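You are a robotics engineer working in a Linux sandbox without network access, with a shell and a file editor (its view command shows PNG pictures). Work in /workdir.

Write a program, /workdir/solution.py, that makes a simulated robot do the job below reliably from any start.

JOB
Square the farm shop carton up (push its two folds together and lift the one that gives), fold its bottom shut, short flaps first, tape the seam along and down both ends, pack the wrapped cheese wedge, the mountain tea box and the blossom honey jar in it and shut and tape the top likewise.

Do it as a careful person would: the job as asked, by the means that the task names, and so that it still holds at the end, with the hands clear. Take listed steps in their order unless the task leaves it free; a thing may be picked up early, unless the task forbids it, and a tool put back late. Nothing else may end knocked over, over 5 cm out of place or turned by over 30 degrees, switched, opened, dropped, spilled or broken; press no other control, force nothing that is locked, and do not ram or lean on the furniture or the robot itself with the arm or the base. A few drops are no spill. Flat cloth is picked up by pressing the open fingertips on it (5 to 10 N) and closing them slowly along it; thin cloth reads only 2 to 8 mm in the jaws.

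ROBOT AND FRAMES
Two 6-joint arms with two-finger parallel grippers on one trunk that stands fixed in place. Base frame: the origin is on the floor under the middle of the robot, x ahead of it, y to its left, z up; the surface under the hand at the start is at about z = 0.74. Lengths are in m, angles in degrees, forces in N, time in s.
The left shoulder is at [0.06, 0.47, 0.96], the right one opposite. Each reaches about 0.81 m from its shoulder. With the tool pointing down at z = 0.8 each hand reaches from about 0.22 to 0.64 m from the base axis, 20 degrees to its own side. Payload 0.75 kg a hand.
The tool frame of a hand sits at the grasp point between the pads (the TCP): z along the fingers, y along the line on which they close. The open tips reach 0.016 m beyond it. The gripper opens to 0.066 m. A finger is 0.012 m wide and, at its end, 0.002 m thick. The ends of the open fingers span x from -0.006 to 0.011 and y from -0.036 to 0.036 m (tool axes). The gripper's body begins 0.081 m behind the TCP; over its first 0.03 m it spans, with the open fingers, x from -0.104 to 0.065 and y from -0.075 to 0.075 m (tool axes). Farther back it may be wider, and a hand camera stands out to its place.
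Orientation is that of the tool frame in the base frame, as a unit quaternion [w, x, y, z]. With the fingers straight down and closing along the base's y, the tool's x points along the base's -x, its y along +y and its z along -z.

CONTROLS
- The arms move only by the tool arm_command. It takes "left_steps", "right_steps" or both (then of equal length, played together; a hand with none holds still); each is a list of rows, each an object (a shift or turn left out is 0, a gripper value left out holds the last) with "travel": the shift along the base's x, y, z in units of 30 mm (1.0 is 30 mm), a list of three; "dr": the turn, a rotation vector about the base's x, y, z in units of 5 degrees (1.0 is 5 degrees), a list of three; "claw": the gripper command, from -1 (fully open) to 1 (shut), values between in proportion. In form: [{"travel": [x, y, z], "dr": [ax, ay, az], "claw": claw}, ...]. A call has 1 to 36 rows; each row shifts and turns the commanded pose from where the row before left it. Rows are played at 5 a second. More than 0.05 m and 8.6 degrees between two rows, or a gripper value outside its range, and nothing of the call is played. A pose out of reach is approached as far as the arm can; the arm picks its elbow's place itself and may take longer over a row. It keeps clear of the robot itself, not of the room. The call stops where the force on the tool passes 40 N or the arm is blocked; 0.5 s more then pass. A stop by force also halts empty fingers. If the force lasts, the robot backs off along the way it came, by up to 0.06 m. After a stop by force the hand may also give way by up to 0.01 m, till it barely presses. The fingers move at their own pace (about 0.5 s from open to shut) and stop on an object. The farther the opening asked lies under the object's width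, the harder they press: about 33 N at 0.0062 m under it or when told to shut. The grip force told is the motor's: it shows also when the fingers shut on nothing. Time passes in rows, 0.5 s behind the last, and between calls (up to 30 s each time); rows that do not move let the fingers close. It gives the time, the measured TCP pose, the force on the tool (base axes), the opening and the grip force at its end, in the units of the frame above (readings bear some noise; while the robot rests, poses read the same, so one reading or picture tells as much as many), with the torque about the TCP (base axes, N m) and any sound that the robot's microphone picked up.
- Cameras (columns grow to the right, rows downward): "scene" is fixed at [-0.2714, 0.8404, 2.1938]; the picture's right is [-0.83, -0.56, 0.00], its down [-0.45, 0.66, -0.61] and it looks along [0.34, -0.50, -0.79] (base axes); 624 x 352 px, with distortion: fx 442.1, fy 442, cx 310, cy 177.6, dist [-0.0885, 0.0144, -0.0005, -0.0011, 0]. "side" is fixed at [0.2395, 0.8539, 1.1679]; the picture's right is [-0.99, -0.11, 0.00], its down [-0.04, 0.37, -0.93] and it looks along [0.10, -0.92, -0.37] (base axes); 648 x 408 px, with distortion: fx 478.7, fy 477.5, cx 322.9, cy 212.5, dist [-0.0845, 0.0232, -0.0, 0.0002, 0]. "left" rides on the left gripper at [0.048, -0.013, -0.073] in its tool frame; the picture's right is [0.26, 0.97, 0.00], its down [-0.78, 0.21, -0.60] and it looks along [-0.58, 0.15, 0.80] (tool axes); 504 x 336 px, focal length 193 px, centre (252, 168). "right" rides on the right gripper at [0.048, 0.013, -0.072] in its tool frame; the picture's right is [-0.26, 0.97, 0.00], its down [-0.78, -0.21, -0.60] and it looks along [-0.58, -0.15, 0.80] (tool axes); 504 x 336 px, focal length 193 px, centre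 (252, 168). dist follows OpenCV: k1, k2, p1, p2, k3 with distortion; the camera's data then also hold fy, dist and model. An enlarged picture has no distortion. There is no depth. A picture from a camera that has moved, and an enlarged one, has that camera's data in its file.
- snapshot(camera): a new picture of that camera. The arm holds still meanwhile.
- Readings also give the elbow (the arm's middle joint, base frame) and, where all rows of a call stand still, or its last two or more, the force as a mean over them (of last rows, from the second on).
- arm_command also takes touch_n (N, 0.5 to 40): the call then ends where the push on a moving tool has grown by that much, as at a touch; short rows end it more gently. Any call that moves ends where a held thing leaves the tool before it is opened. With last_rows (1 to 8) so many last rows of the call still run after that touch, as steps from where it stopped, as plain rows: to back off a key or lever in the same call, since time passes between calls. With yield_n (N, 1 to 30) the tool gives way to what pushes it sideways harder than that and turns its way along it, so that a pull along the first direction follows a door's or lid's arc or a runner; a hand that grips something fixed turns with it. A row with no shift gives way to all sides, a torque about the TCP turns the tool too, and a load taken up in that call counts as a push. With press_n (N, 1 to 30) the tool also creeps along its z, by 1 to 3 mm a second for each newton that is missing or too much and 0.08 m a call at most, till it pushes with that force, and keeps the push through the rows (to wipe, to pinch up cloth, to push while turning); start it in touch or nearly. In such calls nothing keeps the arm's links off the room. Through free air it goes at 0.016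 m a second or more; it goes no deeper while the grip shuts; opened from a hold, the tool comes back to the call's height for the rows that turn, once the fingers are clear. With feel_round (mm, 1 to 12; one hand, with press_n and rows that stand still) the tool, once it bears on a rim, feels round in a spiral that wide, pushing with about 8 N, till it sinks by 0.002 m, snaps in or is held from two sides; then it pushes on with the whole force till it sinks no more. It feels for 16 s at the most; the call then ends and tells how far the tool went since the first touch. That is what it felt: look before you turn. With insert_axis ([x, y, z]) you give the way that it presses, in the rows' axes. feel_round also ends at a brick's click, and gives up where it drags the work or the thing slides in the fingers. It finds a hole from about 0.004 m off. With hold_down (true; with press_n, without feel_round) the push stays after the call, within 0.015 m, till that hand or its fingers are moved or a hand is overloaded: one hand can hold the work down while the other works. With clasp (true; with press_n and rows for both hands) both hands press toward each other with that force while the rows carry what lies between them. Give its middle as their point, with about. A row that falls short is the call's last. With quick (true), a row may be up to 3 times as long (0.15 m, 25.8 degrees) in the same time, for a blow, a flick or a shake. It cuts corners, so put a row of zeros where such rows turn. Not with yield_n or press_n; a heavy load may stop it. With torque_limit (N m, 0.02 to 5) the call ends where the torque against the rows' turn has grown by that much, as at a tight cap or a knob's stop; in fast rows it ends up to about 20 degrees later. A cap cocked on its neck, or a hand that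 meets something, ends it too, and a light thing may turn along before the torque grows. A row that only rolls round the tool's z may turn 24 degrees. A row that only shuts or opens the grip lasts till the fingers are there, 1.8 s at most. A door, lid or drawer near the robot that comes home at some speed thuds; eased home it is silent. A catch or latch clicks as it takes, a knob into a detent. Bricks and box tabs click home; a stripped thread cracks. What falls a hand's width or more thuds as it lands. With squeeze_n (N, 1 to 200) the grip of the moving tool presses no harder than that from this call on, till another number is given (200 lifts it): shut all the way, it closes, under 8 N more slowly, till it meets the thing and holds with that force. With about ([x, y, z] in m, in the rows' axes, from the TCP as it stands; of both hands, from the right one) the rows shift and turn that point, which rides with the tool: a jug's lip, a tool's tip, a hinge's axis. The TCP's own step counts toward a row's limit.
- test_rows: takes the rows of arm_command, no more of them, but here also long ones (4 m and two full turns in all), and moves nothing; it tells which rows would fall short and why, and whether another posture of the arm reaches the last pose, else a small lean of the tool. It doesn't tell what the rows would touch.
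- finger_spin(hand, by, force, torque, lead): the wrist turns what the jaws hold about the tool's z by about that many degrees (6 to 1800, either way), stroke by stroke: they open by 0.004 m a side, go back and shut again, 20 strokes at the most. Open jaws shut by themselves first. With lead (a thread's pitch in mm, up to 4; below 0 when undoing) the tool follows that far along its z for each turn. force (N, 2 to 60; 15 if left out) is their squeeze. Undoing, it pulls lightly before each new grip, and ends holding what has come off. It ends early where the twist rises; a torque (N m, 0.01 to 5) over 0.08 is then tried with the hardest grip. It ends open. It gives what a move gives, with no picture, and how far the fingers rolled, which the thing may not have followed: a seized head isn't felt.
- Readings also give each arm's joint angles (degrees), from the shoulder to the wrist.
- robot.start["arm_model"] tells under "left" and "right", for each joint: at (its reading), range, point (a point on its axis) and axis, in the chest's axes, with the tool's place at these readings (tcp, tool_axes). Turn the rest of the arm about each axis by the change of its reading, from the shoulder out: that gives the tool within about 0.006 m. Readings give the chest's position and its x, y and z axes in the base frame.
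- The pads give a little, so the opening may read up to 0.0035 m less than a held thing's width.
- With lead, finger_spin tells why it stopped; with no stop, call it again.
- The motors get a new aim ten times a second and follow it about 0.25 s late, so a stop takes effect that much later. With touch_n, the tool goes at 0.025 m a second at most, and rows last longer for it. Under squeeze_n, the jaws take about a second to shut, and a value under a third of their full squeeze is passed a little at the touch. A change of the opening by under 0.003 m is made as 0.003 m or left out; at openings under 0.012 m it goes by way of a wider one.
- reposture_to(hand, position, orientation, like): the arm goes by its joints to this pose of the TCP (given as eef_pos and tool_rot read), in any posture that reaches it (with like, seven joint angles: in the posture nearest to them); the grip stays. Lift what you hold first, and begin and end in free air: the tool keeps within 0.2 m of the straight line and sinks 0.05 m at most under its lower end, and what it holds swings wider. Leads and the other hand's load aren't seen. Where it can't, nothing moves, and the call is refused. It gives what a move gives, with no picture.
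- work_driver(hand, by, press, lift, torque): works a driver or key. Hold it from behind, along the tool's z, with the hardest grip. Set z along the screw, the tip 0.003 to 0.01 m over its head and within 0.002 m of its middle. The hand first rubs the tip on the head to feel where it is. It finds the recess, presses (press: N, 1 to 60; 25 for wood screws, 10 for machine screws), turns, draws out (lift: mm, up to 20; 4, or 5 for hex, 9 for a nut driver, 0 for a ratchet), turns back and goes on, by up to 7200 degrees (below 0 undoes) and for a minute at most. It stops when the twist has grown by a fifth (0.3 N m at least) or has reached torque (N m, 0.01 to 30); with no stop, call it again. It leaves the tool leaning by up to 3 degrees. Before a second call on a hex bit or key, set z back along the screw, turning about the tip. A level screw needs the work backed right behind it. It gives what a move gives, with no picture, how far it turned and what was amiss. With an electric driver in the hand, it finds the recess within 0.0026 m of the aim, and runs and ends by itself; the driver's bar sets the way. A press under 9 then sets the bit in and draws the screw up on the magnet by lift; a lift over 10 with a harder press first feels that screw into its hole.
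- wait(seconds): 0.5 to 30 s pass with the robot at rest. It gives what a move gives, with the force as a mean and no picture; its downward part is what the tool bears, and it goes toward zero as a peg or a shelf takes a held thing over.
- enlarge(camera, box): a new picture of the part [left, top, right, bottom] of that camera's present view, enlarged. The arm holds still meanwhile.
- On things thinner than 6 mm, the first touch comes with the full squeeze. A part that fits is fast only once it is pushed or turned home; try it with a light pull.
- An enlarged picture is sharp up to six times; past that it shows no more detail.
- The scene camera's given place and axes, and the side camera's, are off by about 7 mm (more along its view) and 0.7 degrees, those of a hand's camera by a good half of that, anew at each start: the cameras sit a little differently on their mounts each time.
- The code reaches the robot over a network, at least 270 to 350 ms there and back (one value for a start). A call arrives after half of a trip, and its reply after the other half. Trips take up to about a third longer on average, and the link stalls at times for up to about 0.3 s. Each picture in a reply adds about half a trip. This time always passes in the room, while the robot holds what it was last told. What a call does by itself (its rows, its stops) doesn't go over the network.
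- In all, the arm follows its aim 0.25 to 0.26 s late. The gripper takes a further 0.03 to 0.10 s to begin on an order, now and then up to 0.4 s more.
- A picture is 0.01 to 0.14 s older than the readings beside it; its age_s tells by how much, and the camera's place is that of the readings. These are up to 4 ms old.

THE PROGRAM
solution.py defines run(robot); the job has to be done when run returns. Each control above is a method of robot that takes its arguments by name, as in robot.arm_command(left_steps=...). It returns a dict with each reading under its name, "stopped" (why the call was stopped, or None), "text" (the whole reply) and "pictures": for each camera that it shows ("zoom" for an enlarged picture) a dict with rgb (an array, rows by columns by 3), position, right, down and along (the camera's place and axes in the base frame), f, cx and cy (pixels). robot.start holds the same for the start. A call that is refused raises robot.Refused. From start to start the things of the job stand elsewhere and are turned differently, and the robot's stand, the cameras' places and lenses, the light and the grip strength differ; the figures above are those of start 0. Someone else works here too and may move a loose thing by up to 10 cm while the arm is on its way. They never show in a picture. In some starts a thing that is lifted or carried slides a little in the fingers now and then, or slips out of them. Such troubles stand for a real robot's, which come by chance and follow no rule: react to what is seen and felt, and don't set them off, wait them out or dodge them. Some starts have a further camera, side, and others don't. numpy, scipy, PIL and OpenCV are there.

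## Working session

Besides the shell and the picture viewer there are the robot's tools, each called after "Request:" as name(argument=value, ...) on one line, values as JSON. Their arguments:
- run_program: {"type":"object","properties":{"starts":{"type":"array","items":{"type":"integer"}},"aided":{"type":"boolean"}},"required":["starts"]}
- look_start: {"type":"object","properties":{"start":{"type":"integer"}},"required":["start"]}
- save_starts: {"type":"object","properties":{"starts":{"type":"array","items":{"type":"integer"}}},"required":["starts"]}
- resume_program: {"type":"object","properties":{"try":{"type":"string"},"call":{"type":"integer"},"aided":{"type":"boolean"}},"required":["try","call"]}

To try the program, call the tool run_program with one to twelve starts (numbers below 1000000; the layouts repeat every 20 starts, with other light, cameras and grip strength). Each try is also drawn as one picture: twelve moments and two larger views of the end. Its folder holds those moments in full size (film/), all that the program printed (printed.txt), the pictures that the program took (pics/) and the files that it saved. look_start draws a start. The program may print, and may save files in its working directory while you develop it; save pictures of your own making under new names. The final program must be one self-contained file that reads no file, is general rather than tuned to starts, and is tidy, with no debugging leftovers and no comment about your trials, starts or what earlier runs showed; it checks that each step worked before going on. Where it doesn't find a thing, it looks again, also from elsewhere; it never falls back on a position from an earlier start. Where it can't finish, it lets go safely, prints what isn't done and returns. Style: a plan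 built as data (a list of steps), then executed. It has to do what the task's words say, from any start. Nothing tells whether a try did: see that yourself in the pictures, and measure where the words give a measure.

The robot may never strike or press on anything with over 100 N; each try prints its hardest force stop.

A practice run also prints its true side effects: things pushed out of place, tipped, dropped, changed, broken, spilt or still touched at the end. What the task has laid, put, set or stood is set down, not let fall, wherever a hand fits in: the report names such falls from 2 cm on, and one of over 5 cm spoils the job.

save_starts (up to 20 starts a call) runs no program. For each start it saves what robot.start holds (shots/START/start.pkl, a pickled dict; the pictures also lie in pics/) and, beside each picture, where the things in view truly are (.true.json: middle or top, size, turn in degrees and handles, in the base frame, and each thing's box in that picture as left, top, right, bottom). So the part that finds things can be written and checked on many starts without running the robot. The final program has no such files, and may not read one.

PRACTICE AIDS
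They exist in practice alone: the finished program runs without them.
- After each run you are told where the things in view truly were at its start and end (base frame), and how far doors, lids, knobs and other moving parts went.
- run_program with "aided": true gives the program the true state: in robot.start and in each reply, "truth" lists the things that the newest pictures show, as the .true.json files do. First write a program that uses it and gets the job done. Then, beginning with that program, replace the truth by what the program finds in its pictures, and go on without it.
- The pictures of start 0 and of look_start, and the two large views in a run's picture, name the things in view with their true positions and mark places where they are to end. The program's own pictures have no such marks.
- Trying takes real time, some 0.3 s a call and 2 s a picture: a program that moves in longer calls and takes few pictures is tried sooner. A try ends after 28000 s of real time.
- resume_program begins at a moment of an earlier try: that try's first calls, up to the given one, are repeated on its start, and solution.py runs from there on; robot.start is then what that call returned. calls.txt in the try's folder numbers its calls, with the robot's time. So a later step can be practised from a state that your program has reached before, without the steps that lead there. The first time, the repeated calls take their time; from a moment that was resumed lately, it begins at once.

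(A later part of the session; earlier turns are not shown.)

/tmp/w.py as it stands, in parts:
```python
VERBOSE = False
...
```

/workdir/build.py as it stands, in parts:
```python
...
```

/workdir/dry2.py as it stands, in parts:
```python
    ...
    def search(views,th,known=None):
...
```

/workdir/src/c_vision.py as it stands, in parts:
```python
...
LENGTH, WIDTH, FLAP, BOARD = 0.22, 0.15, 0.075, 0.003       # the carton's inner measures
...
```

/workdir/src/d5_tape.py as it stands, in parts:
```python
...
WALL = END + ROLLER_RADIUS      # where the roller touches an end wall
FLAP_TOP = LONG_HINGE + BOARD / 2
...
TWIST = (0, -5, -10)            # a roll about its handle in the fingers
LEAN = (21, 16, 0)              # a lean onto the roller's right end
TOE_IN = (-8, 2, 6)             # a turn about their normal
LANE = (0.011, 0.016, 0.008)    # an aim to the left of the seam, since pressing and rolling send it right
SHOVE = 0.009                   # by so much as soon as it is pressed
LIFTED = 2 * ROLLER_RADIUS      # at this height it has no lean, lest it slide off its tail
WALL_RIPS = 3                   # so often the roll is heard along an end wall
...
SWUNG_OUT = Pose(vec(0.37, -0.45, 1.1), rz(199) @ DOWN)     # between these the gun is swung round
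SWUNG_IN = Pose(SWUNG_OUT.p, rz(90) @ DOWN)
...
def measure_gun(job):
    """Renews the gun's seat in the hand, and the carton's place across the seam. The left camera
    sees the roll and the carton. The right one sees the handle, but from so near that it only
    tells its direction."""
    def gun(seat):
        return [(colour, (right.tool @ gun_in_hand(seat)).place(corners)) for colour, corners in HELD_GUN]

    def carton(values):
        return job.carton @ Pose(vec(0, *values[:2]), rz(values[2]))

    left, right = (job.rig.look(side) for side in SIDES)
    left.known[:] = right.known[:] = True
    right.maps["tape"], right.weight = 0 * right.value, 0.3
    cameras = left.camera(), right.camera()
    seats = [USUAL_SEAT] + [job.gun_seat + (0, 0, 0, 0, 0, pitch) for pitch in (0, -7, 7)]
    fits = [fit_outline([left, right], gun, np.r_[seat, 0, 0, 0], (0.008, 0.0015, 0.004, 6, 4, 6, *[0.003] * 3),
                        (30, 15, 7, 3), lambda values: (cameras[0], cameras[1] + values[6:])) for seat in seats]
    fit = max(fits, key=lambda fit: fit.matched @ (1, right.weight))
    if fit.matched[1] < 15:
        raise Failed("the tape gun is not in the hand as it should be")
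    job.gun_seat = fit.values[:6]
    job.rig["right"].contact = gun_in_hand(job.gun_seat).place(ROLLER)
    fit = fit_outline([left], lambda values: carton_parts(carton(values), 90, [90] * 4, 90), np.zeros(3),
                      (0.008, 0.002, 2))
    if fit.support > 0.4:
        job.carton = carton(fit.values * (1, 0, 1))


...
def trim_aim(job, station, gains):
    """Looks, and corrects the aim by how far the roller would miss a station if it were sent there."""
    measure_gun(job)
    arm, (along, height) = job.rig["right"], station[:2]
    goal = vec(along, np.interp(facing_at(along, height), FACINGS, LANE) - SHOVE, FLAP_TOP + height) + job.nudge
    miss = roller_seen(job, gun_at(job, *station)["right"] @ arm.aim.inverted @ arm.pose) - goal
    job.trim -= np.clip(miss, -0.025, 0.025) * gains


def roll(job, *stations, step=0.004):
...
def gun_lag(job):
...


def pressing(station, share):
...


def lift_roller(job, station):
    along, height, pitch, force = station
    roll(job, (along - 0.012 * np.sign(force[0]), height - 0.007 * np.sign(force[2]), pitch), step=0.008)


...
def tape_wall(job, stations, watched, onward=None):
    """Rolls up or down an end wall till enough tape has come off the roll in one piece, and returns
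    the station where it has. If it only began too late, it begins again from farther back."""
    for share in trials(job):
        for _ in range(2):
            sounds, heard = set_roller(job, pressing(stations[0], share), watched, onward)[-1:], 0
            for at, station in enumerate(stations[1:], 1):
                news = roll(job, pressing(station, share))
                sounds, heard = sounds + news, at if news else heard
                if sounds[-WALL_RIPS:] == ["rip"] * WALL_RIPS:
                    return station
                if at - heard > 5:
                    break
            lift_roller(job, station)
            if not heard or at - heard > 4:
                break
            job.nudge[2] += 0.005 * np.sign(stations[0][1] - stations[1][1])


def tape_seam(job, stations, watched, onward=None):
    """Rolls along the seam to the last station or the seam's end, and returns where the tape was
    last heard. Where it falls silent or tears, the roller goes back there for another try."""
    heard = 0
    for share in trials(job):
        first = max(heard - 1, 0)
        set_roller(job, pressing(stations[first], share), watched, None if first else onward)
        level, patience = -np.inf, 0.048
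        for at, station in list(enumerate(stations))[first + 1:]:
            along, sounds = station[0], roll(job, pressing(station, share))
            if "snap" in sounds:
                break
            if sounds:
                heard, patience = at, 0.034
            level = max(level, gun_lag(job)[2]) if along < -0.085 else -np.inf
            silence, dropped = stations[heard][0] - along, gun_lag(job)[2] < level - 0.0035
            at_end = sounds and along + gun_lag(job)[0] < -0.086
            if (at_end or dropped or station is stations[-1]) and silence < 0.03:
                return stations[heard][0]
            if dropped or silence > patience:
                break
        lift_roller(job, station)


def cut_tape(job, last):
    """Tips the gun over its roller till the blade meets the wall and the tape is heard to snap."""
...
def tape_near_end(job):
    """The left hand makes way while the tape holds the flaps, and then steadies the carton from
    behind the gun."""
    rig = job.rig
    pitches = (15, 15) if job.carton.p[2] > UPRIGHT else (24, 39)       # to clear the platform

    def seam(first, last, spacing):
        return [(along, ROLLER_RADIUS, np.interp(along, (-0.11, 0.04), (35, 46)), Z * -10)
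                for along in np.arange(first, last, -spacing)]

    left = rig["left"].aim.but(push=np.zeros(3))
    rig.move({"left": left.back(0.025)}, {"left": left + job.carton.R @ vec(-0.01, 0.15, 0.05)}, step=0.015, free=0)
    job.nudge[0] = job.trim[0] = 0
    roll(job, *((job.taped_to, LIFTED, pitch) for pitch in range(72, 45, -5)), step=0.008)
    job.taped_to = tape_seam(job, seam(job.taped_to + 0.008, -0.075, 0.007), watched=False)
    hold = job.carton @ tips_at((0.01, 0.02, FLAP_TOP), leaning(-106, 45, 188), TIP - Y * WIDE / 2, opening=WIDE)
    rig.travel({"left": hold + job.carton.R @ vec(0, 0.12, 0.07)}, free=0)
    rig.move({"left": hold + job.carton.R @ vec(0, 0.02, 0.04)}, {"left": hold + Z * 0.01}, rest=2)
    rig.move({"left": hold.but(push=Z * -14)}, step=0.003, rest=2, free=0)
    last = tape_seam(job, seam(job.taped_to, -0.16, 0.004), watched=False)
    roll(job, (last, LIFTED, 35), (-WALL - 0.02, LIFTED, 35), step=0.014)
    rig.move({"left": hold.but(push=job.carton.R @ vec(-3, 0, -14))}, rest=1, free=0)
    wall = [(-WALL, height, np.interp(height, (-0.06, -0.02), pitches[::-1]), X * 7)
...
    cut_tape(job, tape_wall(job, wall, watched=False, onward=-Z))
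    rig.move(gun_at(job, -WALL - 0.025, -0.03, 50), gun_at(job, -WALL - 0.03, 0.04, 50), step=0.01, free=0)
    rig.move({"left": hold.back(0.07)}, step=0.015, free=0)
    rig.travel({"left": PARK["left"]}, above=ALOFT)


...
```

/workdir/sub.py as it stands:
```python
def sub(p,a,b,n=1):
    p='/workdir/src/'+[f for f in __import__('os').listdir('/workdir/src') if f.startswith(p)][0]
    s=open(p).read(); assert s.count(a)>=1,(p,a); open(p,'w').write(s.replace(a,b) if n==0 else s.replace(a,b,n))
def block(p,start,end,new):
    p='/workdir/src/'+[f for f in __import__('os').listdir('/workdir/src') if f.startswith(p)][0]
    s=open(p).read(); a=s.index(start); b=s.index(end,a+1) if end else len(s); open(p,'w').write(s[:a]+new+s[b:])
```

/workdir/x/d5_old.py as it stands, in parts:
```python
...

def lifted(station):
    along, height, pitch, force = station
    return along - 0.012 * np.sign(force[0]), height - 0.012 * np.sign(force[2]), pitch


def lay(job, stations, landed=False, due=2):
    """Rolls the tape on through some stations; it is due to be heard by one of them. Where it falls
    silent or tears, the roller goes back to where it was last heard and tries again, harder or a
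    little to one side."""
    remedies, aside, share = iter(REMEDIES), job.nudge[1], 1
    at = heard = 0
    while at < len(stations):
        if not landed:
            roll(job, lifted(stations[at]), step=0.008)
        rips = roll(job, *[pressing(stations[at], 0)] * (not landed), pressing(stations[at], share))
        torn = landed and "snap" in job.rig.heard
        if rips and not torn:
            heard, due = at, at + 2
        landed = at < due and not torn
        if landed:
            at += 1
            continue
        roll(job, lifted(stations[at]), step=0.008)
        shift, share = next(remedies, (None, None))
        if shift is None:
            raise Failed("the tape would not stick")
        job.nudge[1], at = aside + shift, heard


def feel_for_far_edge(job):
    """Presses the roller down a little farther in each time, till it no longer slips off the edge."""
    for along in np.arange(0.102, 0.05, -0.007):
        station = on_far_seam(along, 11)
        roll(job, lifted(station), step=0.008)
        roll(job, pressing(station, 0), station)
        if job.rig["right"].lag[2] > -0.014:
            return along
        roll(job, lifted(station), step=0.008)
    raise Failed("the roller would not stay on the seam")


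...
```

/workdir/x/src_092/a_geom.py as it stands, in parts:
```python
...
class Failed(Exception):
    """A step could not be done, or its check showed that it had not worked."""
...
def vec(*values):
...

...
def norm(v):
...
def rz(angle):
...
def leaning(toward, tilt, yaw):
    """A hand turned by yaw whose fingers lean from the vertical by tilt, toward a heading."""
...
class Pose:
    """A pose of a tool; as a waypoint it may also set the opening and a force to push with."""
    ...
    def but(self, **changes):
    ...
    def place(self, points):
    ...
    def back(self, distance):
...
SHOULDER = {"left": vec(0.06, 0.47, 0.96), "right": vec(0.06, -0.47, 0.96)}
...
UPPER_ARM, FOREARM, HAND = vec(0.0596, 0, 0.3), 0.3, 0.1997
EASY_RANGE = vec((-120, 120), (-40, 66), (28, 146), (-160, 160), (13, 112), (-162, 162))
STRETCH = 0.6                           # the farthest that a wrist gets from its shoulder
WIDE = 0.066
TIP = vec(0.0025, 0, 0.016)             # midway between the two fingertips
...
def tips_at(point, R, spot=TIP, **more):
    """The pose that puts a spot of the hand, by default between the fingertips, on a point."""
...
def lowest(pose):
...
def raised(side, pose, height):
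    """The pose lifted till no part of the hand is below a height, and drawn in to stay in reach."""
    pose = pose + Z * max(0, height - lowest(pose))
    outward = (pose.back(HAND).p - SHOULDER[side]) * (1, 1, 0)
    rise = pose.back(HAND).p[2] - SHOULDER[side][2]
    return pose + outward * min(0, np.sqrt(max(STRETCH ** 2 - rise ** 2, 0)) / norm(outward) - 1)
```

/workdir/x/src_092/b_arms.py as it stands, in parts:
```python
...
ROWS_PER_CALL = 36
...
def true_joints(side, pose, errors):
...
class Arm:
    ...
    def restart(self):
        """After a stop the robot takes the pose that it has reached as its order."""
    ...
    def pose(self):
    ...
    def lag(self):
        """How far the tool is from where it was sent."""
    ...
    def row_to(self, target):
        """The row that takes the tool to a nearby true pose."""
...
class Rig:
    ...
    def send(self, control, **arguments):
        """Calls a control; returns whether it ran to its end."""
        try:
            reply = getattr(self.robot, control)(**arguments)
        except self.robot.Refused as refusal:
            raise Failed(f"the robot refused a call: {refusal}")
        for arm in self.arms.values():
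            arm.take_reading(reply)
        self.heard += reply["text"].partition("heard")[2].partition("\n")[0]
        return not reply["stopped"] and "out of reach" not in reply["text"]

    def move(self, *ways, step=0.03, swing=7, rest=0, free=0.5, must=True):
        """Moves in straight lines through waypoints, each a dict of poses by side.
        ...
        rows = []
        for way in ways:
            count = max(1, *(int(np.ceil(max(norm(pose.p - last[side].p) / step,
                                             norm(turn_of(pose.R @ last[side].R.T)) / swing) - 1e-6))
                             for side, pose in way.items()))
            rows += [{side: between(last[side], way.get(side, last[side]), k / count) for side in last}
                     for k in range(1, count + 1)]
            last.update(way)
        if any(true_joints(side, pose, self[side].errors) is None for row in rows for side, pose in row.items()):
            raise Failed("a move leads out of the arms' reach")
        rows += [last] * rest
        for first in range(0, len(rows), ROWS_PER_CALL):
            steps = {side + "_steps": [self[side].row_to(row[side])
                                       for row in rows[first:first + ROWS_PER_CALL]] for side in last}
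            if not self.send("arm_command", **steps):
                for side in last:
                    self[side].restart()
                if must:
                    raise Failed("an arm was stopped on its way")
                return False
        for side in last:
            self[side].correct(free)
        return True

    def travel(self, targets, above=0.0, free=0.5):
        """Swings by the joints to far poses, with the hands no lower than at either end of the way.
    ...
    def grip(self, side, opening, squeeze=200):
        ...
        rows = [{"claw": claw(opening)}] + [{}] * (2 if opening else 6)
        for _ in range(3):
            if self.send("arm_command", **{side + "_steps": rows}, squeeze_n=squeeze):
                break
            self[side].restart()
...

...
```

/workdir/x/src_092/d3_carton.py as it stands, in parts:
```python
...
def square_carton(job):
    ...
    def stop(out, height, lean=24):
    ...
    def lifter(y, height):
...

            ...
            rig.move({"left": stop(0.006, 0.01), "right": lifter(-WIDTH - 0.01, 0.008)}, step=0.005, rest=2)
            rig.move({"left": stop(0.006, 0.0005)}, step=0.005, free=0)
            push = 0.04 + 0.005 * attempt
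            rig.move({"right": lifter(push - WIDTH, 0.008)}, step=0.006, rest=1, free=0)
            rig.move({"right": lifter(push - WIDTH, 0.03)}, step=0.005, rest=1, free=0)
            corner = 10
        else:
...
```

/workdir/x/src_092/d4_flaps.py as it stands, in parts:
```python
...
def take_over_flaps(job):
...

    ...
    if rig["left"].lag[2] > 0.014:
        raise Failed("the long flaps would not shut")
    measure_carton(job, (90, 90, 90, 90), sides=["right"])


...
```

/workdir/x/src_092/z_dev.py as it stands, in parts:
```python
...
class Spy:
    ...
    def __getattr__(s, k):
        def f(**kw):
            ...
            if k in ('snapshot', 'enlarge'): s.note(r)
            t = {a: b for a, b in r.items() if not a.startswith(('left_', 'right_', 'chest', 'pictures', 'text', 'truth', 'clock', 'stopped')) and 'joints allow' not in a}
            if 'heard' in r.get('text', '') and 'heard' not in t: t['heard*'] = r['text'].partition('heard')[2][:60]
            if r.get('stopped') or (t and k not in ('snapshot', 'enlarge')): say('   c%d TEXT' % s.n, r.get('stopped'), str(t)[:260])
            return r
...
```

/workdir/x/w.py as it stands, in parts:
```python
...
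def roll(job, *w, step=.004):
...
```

```bash
cd /workdir; cat > x/e49.py <<'E'
from sub import *
# carton fit with x as nuisance
sub('d5','''        return job.carton @ Pose(vec(0, *values[:2]), rz(values[2]))
''','''        return job.carton @ Pose(values[:3], rz(values[3]))
''')
sub('d5','''[90] * 4, 90), np.zeros(3),
                      (0.008, 0.002, 2))
    if fit.support > 0.4:
        job.carton = carton(fit.values * (1, 0, 1))''','''[90] * 4, 90), np.zeros(4),
                      (0.005, 0.008, 0.002, 2))
    if fit.support > 0.5:
        job.carton = carton(fit.values * (0, 1, 0, 1))''')
sub('d5','LEAN = (21, 16, 0) ','LEAN = (19, 16, 0) ')
sub('d5','LANE = (0.011, 0.016, 0.008)','LANE = (0.015, 0.014, 0.008)')
sub('d5','''SHIFTS = (0.011, -0.011, 0.022, -0.022)                     # across the seam, where the tape won't stick
''','''SHIFTS = vec(0.011, -0.011, 0.022, -0.022)                  # across the seam, where the tape won't stick
''')
sub('d5','''    job.trim -= np.clip(miss, -0.025, 0.025) * gains
''','''    job.trim -= np.clip(miss, -0.025, 0.025) * gains
    return miss
''')
block('d5','def lift_roller(job, station):','def tape_seam(','''def lifted(station):
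    along, height, pitch, force = station
    return along - 0.012 * np.sign(force[0]), height - 0.007 * np.sign(force[2]), pitch


def slipped_off(job, station):
    return gun_lag(job) @ station[3] > 0.012 * norm(station[3])


def set_roller(job, station, watched, onward=None):
    """Presses the roller on, and returns the sounds. Just past an edge, it feels its way onward or
    back till it neither slips off that edge nor tears the tape by leaving a gap. Where it is
    watched, it is then slid to where it should be, but lifted where its end may be in the seam."""
    gap, sounds, on_top = False, [], station[1] > 0
    for attempt in range(8):
        roll(job, lifted(station), step=0.008)
        if watched and on_top and attempt == 0:
            trim_aim(job, pressing(station, 0), X + Y)
        news = roll(job, pressing(station, 0), step=0.008) + roll(job, station, step=0.008)
        slipped = slipped_off(job, station)
        sounds, gap = sounds + news, not slipped and ("snap" in news or gap and not news)
        if onward is not None and (slipped or gap):
            roll(job, lifted(station), step=0.008)
            job.nudge += 0.005 * onward * (1 if slipped else -1)
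        elif not watched:
            return sounds
        elif trim_aim(job, station, 0.8 * (station[3] == 0))[1] < 0.009 or not on_top or attempt > 3:
            return sounds + roll(job, station)
    raise Failed("the roller would not stay on the carton")


def trials(job, shifts):
    """Yields the factor for the roller's force, for one try after another. Where the tape has
    stuck it tries again harder, and else it shifts the aim across the seam."""
    lane, untried, share = job.nudge[1], list(shifts), 1
    for attempt in range(10):
        job.stuck = False
        yield share
        if job.stuck and (attempt == 0 or job.nudge[1] != lane):
            lane, untried, share = job.nudge[1], list(shifts), 1.2
            continue
        untried = [shift for shift in untried if abs(lane + shift) < 0.035]
        if not untried:
            break
        job.nudge[1], share = lane + untried.pop(0), 1.15
    raise Failed("the tape would not stick")


def tape_wall(job, stations, watched, onward=None):
    """Rolls up or down an end wall till enough tape has come off the roll in one piece, and returns
    the station where it has. If it only began too late, it begins again from farther back."""
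    for share in trials(job, SHIFTS):
        for _ in range(3):
            sounds, heard = set_roller(job, pressing(stations[0], share), watched, onward)[-1:], 0
            for at, station in enumerate(stations[1:], 1):
                news = roll(job, pressing(station, share))
                sounds, heard = sounds + news, at if news else heard
                on_top = onward is not None and slipped_off(job, station)
                if on_top or at - heard > 5:
                    break
                if sounds[-WALL_RIPS:] == ["rip"] * WALL_RIPS:
                    return station
            roll(job, lifted(stations[0] if on_top else station), step=0.008)
            if not on_top and (not heard or at - heard > 4):
                break
            job.nudge[2] += 0.005 * np.sign(stations[0][1] - stations[1][1]) * (-1 if on_top else 1)


''')
sub('d5','''    for share in trials(job):
        first''','''    for share in trials(job, -SHIFTS):
        first''')
sub('d5','''            if dropped or silence > patience:
                break
        lift_roller(job, station)
''','''            if dropped or silence > patience:
                break
            if watched and at == first + 4:
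                trim_aim(job, pressing(station, share), 0.8 * Y)
        roll(job, lifted(station), step=0.008)
''')
sub('d5','''    hold = job.carton @ tips_at((0.01, 0.02, FLAP_TOP), leaning(-106, 45, 188), TIP - Y * WIDE / 2, opening=WIDE)
    rig.travel({"left": hold + job.carton.R @ vec(0, 0.12, 0.07)}, free=0)
''','''    hold = tips_at(job.carton.place((0.01, 0.02, FLAP_TOP)), leaning(-124, 45, 170), TIP - Y * WIDE / 2, opening=WIDE)
    rig.travel({"left": raised("left", hold + job.carton.R @ vec(0, 0.12, 0.07), 0)}, free=0)
''')
sub('d5','''    roll(job, (last, LIFTED, 35), (-WALL - 0.02, LIFTED, 35), step=0.014)
    rig.move({"left": hold.but(push=job.carton.R @ vec(-3, 0, -14))}, rest=1, free=0)
    wall = [(-WALL, height, np.interp(height, (-0.06, -0.02), pitches[::-1]), X * 7)
            for height in np.arange(-0.014, -0.07, -0.006)]
''','''    wall = [(-WALL, height, np.interp(height, (-0.06, -0.02), pitches[::-1]), X * 7)
            for height in np.arange(-0.018, -0.07, -0.006)]
    roll(job, (last, LIFTED, 35), (-WALL - 0.015, LIFTED, 35), step=0.008)
    rig.move({"left": hold.but(push=job.carton.R @ vec(-3, 0, -14))}, rest=1, free=0)
''')
# the left hand's leftover sideways push
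sub('d4','''        raise Failed("the long flaps would not shut")
''','''        raise Failed("the long flaps would not shut")
    rig.move({"left": rig["left"].aim + rig["left"].lag * (1, 1, 0)}, rest=1, free=0)
''')
# squaring: feel the table
sub('d3','''            rig.move({"left": stop(0.006, 0.0005)}, step=0.005, free=0)
            push = 0.04 + 0.005 * attempt
            rig.move({"right": lifter(push - WIDTH, 0.008)}, step=0.006, rest=1, free=0)
''','''            rig.move({"left": stop(0.006, 0.0005), "right": lifter(-WIDTH - 0.01, -0.003)}, step=0.004, rest=2, free=0)
            push, low = 0.04 + 0.005 * attempt, min(rig["right"].lag[2] + 0.002 - 0.001 * attempt, 0.008)
            rig.move({"right": lifter(-WIDTH - 0.01, low)}, {"right": lifter(push - WIDTH, low)}, step=0.006, rest=1,
                     free=0)
''')
# reach
sub('a_geom','''STRETCH = 0.6                           # the farthest that a wrist gets from its shoulder
''','''STRETCH = 0.6                           # the farthest that a wrist is sent from its shoulder
''')
sub('a_geom','''    pose = pose + Z * max(0, height - lowest(pose))
    outward = (pose.back(HAND).p - SHOULDER[side]) * (1, 1, 0)
    rise = pose.back(HAND).p[2] - SHOULDER[side][2]
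    return pose + outward * min(0, np.sqrt(max(STRETCH ** 2 - rise ** 2, 0)) / norm(outward) - 1)
''','''    return drawn_in(side, pose + Z * max(0, height - lowest(pose)), STRETCH - 0.005)


def drawn_in(side, pose, stretch=STRETCH):
    outward = (pose.back(HAND).p - SHOULDER[side]) * (1, 1, 0)
    rise = pose.back(HAND).p[2] - SHOULDER[side][2]
    return pose + outward * min(0, np.sqrt(max(stretch ** 2 - rise ** 2, 0)) / norm(outward) - 1)
''')
block('b_arms','        if any(true_joints(side, pose, self[side].errors) is None for row','        for side in last:\n            self[side].correct','''        if any(norm(drawn_in(side, pose).p - pose.p) > 0.03 for row in rows for side, pose in row.items()):
            raise Failed("a move leads out of the arms' reach")
        rows = [{side: drawn_in(side, pose) for side, pose in row.items()} for row in rows + [last] * rest]
        shortfalls = 0
        while rows:
            reply = self.send("arm_command", **{side + "_steps": [self[side].row_to(row[side])
                                                                  for row in rows[:ROWS_PER_CALL]] for side in last})
            short = re.search(r"out of reach.*?row (\\d+)", reply["text"])
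            rows, shortfalls = rows[int(short[1]) if short else ROWS_PER_CALL:], shortfalls + bool(short)
            if short or reply["stopped"]:
                for side in last:
                    self[side].restart()
            if shortfalls > 6 or reply["stopped"] and not short:
                if must:
                    raise Failed("an arm was stopped on its way")
                return False
''')
sub('b_arms','''        """Calls a control; returns whether it ran to its end."""
''','')
sub('b_arms','''        return not reply["stopped"] and "out of reach" not in reply["text"]
''','''        return reply
''')
sub('b_arms','''            if self.send("arm_command", **{side + "_steps": rows}, squeeze_n=squeeze):
''','''            reply = self.send("arm_command", **{side + "_steps": rows}, squeeze_n=squeeze)
            if not reply["stopped"] and "out of reach" not in reply["text"]:
''')
sub('z_dev',"'clock', 'stopped'))","'clock', 'stopped', 'stops so'))")
sub('z_dev',"if r.get('stopped') or (t and k","if VERBOSE is False and list(t) == ['heard']: t = {}\n            if r.get('stopped') or (t and k")
E
PYTHONPATH=. python3 x/e49.py; grep -n "self.send\|\.send(" src/*.py | cut -c1-140; grep -n "lift_roller" src/*.py x/w.py; python3 build.py; python3 dry2.py 1 2 3 | grep -v "^The carton is\|^calls\|^Not done\|^Could"; grep -h "out of reach" runs/*/log.txt | sed 's/.*TEXT //' | cut -c1-150 | sed 's/[0-9.]\+/N/g' | sort | uniq -c | sort -rn | head -8
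```

```text
src/b_arms.py:165:            reply = self.send("arm_command", **{side + "_steps": [self[side].row_to(row[side])
src/b_arms.py:206:            reply = self.send("arm_command", **{side + "_steps": rows}, squeeze_n=squeeze)
src/b_arms.py:213:        self.send("wait", seconds=seconds)
CRASH TypeError("'NoneType' object is not subscriptable")
1 cpu 3 clock 530
   == 5 fold the bottom's !!! c105 ['gap 0.027']
   == 8 fold the bottom's !!! c119 ['gap 0.026']
   == 10 tape the bottom' TypeError: 'NoneType' object is not subscriptable
CRASH TypeError("'NoneType' object is not subscriptable")
2 cpu 4 clock 486
   == 5 fold the bottom's !!! c91 ['gap 0.027']
   == 8 fold the bottom's !!! c105 ['gap 0.026']
   == 10 tape the bottom' TypeError: 'NoneType' object is not subscriptable
CRASH TypeError("'NoneType' object is not subscriptable")
3 cpu 4 clock 565
   == 1 set the goods asi slid tea box left 35 [-0.069 -0.04   0.   ]
   == 5 fold the bottom's !!! c109 ['gap 0.027']
   == 8 fold the bottom's !!! c123 ['gap 0.026']
   == 10 tape the bottom' TypeError: 'NoneType' object is not subscriptable
      4 None {'left hand out of reach, approached as far as the arm can': 'row N (row N: joint N at its end (N is at the shoulder); short by N m and N
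      2 None {'left hand out of reach, approached as far as the arm can': "row N (row N: the arm would meet the robot's body; short by N m and N degrees
      1 None {'left hand out of reach, approached as far as the arm can': 'row N (row N: the arm is stretched; short by N m and N degrees)'}
      1 None {'left hand out of reach, approached as far as the arm can': 'row N (row N: the arm is stretched; short by N m and N degrees)', 'stops so f
```

```bash
cd /workdir; grep -n "must=False" -B3 -A4 src/d*.py | cut -c1-150; grep -n "trim_aim\|measure_gun" dry2.py | cut -c1-200
```

```text
src/d2_goods.py-120-        if norm(pose.p - (known @ grip).p) > 0.025 or abs(turn_of(pose.R @ (known @ grip).R.T)[2]) > 15:
src/d2_goods.py-121-            return False
src/d2_goods.py-122-        rig.move({side: pose.back(distance)}, rest=2)
src/d2_goods.py:123:    if rig.move({side: pose}, step=0.01, rest=2, free=0, must=False) and norm(arm.lag) < 0.009:
src/d2_goods.py-124-        if abs(rig.grip(side, 0, squeeze) - thing.grip_width) < 0.009:
src/d2_goods.py-125-            job.held = Held(side, thing, grip.inverted, job.places.pop(thing))
src/d2_goods.py-126-            return True
src/d2_goods.py-127-        rig.grip(side, WIDE)
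--
src/d3_carton.py-29-        rig.move(pins(place, 0.012), rest=2)
src/d3_carton.py-30-        path = [place + (SQUARING_PLACE - place) * (min(2 * share, 1), share, share) for share in np.linspace(0, 1, 7)]
src/d3_carton.py-31-        pressed = [{side: pose.but(push=Z * -4) for side, pose in pins(stop, -depth).items()} for stop in path]
src/d3_carton.py:32:        if not rig.move(*pressed, step=0.008, rest=2, free=0, must=False):
src/d3_carton.py-33-            depth -= 0.006
src/d3_carton.py-34-        rig.move({side: rig[side].aim.but(push=np.zeros(3)) + Z * 0.05 for side in holds}, step=0.015, free=0)
src/d3_carton.py-35-        measure_lying(job)
src/d3_carton.py-36-        if norm(job.lying[:2] - place[:2]) < 0.006:
28:    S.measure_held=lambda job:None; S.measure_gun=lambda job:None; S.trim_aim=lambda *a:None; S.roller_seen=lambda *a:np.r_[.125,0,0]; S.overlap=lambda *a:1; S.sample=lambda im,p:np.zeros(p.shape[:
```

```bash
cd /workdir; sed -i 's/S.trim_aim=lambda \*a:None/S.trim_aim=lambda *a:np.zeros(3)/' dry2.py; cat > x/e50.py <<'E'
from sub import *
sub('b_arms','''            if shortfalls > 6 or reply["stopped"] and not short:
''','''            astray = short and not rows and any(norm(self[side].pose.p - last[side].p) > 0.012 for side in last)
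            if astray or shortfalls > 6 or reply["stopped"] and not short:
''')
E
PYTHONPATH=. python3 x/e50.py; python3 build.py; python3 dry2.py 1 2 3 10 | grep -v "^The carton is\|^calls\|^Not done\|^Could"; sed -n 12,40p src/d3_carton.py; sed -n '/^def stand_bottom_up/,$p' src/d3_carton.py
```

```text
1 cpu 7 clock 1357
   == 5 fold the bottom's !!! c105 ['gap 0.027']
   == 8 fold the bottom's !!! c119 ['gap 0.026']
2 cpu 7 clock 1314
   == 5 fold the bottom's !!! c91 ['gap 0.027']
   == 8 fold the bottom's !!! c105 ['gap 0.026']
3 cpu 8 clock 1392
   == 1 set the goods asi slid tea box left 35 [-0.069 -0.04   0.   ]
   == 5 fold the bottom's !!! c109 ['gap 0.027']
   == 8 fold the bottom's !!! c123 ['gap 0.026']
10 cpu 8 clock 1295
   == 5 fold the bottom's !!! c90 ['gap 0.027']
   == 8 fold the bottom's !!! c104 ['gap 0.026']
    rig = job.rig

    def pins(place, lift):
        return {side: table_frame(place) @ tips_at((0.02, along, 0.011 + lift),
                                                   rz(-place[2]) @ leaning(-55 * SIDES[side], 18, -20 * SIDES[side]),
                                                   opening=0) for side, along in holds.items()}

    job.places.pop(FLAT_CARTON, None)
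    depth = 0.002
    for _ in range(7):
        place = job.lying[:3]
        if norm((place - SQUARING_PLACE)[:2]) < 0.012 and abs(place[2]) < 4 or job.lying[3] > 15:
            return
        holds = {"left": 0.12, "right": -0.1}
        if not reachable("left", pins(place, 0)["left"], pins(place, 0.05)["left"]):
            holds = {"right": 0.12}
        rig.travel({**PARK, **pins(place, 0.05)}, above=CARRYING)
        rig.move(pins(place, 0.012), rest=2)
        path = [place + (SQUARING_PLACE - place) * (min(2 * share, 1), share, share) for share in np.linspace(0, 1, 7)]
        pressed = [{side: pose.but(push=Z * -4) for side, pose in pins(stop, -depth).items()} for stop in path]
        if not rig.move(*pressed, step=0.008, rest=2, free=0, must=False):
            depth -= 0.006
        rig.move({side: rig[side].aim.but(push=np.zeros(3)) + Z * 0.05 for side in holds}, step=0.015, free=0)
        measure_lying(job)
        if norm(job.lying[:2] - place[:2]) < 0.006:
            depth += 0.003
    raise Failed("the flat carton could not be brought between the arms")


def stand_bottom_up(job):
    """Clasps the lying carton by its short walls and stands it on its top flaps."""
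    if job.carton:
        measure_carton(job)
        return
    rig, middle, yaw = job.rig, lying_frame(*job.lying).p, job.lying[2]
    goal, tight = vec(0.39, -0.05, BOTTOM_UP), END - 0.009

    def hands(middle, yaw, half, roll):
        return clasp(middle, yaw, half, roll, vec(0.016, 0, 0.02))

    rig.travel(hands(middle + Z * 0.07, yaw, END + 0.06, 90), above=0.88)
    rig.move(hands(middle, yaw, END + 0.05, 90), hands(middle, yaw, END + 0.012, 90), rest=2)
    rig.move(hands(middle, yaw, END + 0.005, 90), step=0.005, rest=1)
    rig.move(hands(middle, yaw, tight, 90), step=0.004, rest=2, free=0)
    rig.move(hands(middle + Z * 0.03, yaw, tight, 90),
             *(hands(goal + Z * 0.0435, 0, tight, roll) for roll in range(90, -1, -10)), step=0.015, swing=6, free=0)
    rig.move(hands(goal, 0, tight, 0), hands(goal, 0, END + 0.01, 0), step=0.005, rest=1, free=0)
    rig.move(hands(goal + Z * 0.03, 0, END + 0.07, 0), step=0.015)
    job.carton = Pose(goal, rz(90))
    measure_carton(job)


def turn_to_work_place(job):
    """Pinches the near long flap and turns the carton till its seam points away from the robot."""
    rig = job.rig
    pinch = Pose(vec(0, FLANK - BOARD / 2, LONG_HINGE + 0.02), rz(180) @ DOWN, 0.04)
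    start = np.r_[job.carton.p[:2], 120 + wrap(heading(job.carton.R[:, 0]) - 120, 180)]
    goal = WORK_PLACE + Z * (WORK_YAW + 180)
    path = [table_frame(start + (goal - start) * share) @ (pinch + Z * (BOTTOM_UP - TABLE))
            for share in np.linspace(0, 1, 9)]
    rig.travel({"right": path[0] + Z * 0.09}, above=ALOFT)
    rig.move({"right": path[0]}, step=0.02, rest=2)
    if rig.grip("right", 0, 15) > 0.008:
        raise Failed("the carton's flap is not between the fingers")
    rig.move(*({"right": pose.but(opening=None)} for pose in path[1:]), swing=5, rest=2, free=0)
    rig.grip("right", 0.03)
    rig.move({"right": raised("right", path[-1].but(opening=None), ALOFT)}, step=0.02)
    job.carton = Pose(WORK_PLACE + Z * BOTTOM_UP, rz(WORK_YAW))
    measure_carton(job, (0, 95, 0, 95))


def place_carton(job):
    """If the standing carton has strayed from the work place, slides it back by its long walls."""
    def hands(share, gap, lift=0.0, force=0):
        middle = start.p + (WORK_PLACE - start.p) * (share, share, 0) + Z * lift
        return clasp(middle, yaw + (WORK_YAW - yaw) * share, FLANK + gap, 180, Z * 0.005, 40, (0, 33), force)

    rig = job.rig
    for _ in range(3):
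        start, yaw = job.carton, heading(job.carton.R[:, 0])
        if norm((start.p - WORK_PLACE)[:2]) < 0.028 and abs(yaw - WORK_YAW) < 10:
            return
        rig.travel(hands(0, 0.075, 0.06), above=start.p[2] + 0.14)
        rig.move(hands(0, 0.04), hands(0, 0.01), step=0.02, rest=2)
        rig.move(*(hands(share, -0.003, force=8) for share in np.linspace(0, 1, 6)), hands(1, 0.012),
                 step=0.006, swing=3, free=0)
        rig.move(hands(1, 0.04), hands(1, 0.075, 0.06), step=0.02)
        job.carton = Pose(WORK_PLACE + Z * start.p[2], rz(WORK_YAW))
        measure_carton(job)
    raise Failed("the carton could not be brought back to the work place")


def turning_frame(x, y, yaw, roll):
    """The carton's frame as it rests on its top flaps, on an end or on its bottom."""
    return Pose(vec(x, y, np.interp(roll, (0, 90, 180), (BOTTOM_UP, TABLE + END, UPRIGHT))), rz(yaw) @ ry(-roll))


def measure_turning(job):
    """The half-taped carton's place, and by how much it has been turned over: as far as intended,
    or half way."""
    guesses = [np.r_[job.carton.p[:2], heading(job.carton.R[:, 0]), roll]
               for roll in (0 if job.carton.p[2] > UPRIGHT else 180, 90)]
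    *place, roll = fit_carton(watch(job.rig), lambda values: carton_parts(turning_frame(*values), 90, [90] * 4),
                              guesses, (0.03, 0.03, 10, 0.1))
    return *place, round(roll)


def turn_over(job, x, y, yaw, start):
    """Clasps the carton by its long walls, about its centre of mass, and turns it onto its bottom."""
    rig, middle = job.rig, turning_frame(x, y, yaw, start).p
    air, goal = vec(0.37, -0.05, 0.935), WORK_PLACE + Z * (UPRIGHT + 0.002)

    def hands(middle, yaw, gap, roll, tilt, force=0):
        return clasp(middle, yaw, FLANK + gap, roll, Z * -0.011, tilt, (-12, 33), force)

    def held(middle, yaw, roll, tilt):
        return hands(middle, yaw, -0.001, roll, tilt, 9)

    tilt = -16 * cos(start)
    rig.travel(hands(middle + Z * 0.06, yaw, 0.05, start, tilt * 1.25), above=0.9)
    rig.move(hands(middle, yaw, 0.03, start, tilt), hands(middle, yaw, 0.01, start, tilt), rest=2)
    rig.move(hands(middle, yaw, 0.004, start, tilt), step=0.005, rest=1)
    rig.move(held(middle, yaw, start, tilt), step=0.001, rest=2, free=0)
    rig.move(held(middle + Z * 0.03, yaw, start, tilt * 0.7), *(held(air, 0, roll, 0) for roll in range(start, 181, 10)),
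             held(goal + Z * 0.06, WORK_YAW, 180, 18), held(goal + Z * 0.02, WORK_YAW, 180, 18),
             step=0.015, swing=5, free=0)
    job.carton, job.flaps = Pose(WORK_PLACE + Z * UPRIGHT, rz(WORK_YAW)), (0, 0, 0, 0)
    rig.move(held(goal, WORK_YAW, 180, 18), hands(goal, WORK_YAW, 0.012, 180, 18), step=0.004, free=0)
    rig.move(hands(goal + Z * 0.03, WORK_YAW, 0.042, 180, 20), hands(goal + Z * 0.16, WORK_YAW, 0.052, 160, 10),
             step=0.02)


def turn_upright(job):
    for _ in range(4):
        x, y, yaw, roll = measure_turning(job)
        if roll == 180:
            job.carton = Pose(vec(x, y, UPRIGHT), rz(yaw))
            return
        turn_over(job, x, y, yaw, roll)
    raise Failed("the carton would not turn over")
```

```bash
cd /workdir; sed -i 's/abs(yaw - WORK_YAW) < 10:/abs(yaw - WORK_YAW) < 7:/' src/d3_carton.py; python3 build.py x/w.py; cp -r src x/src_093
```

```text
(no output)
```

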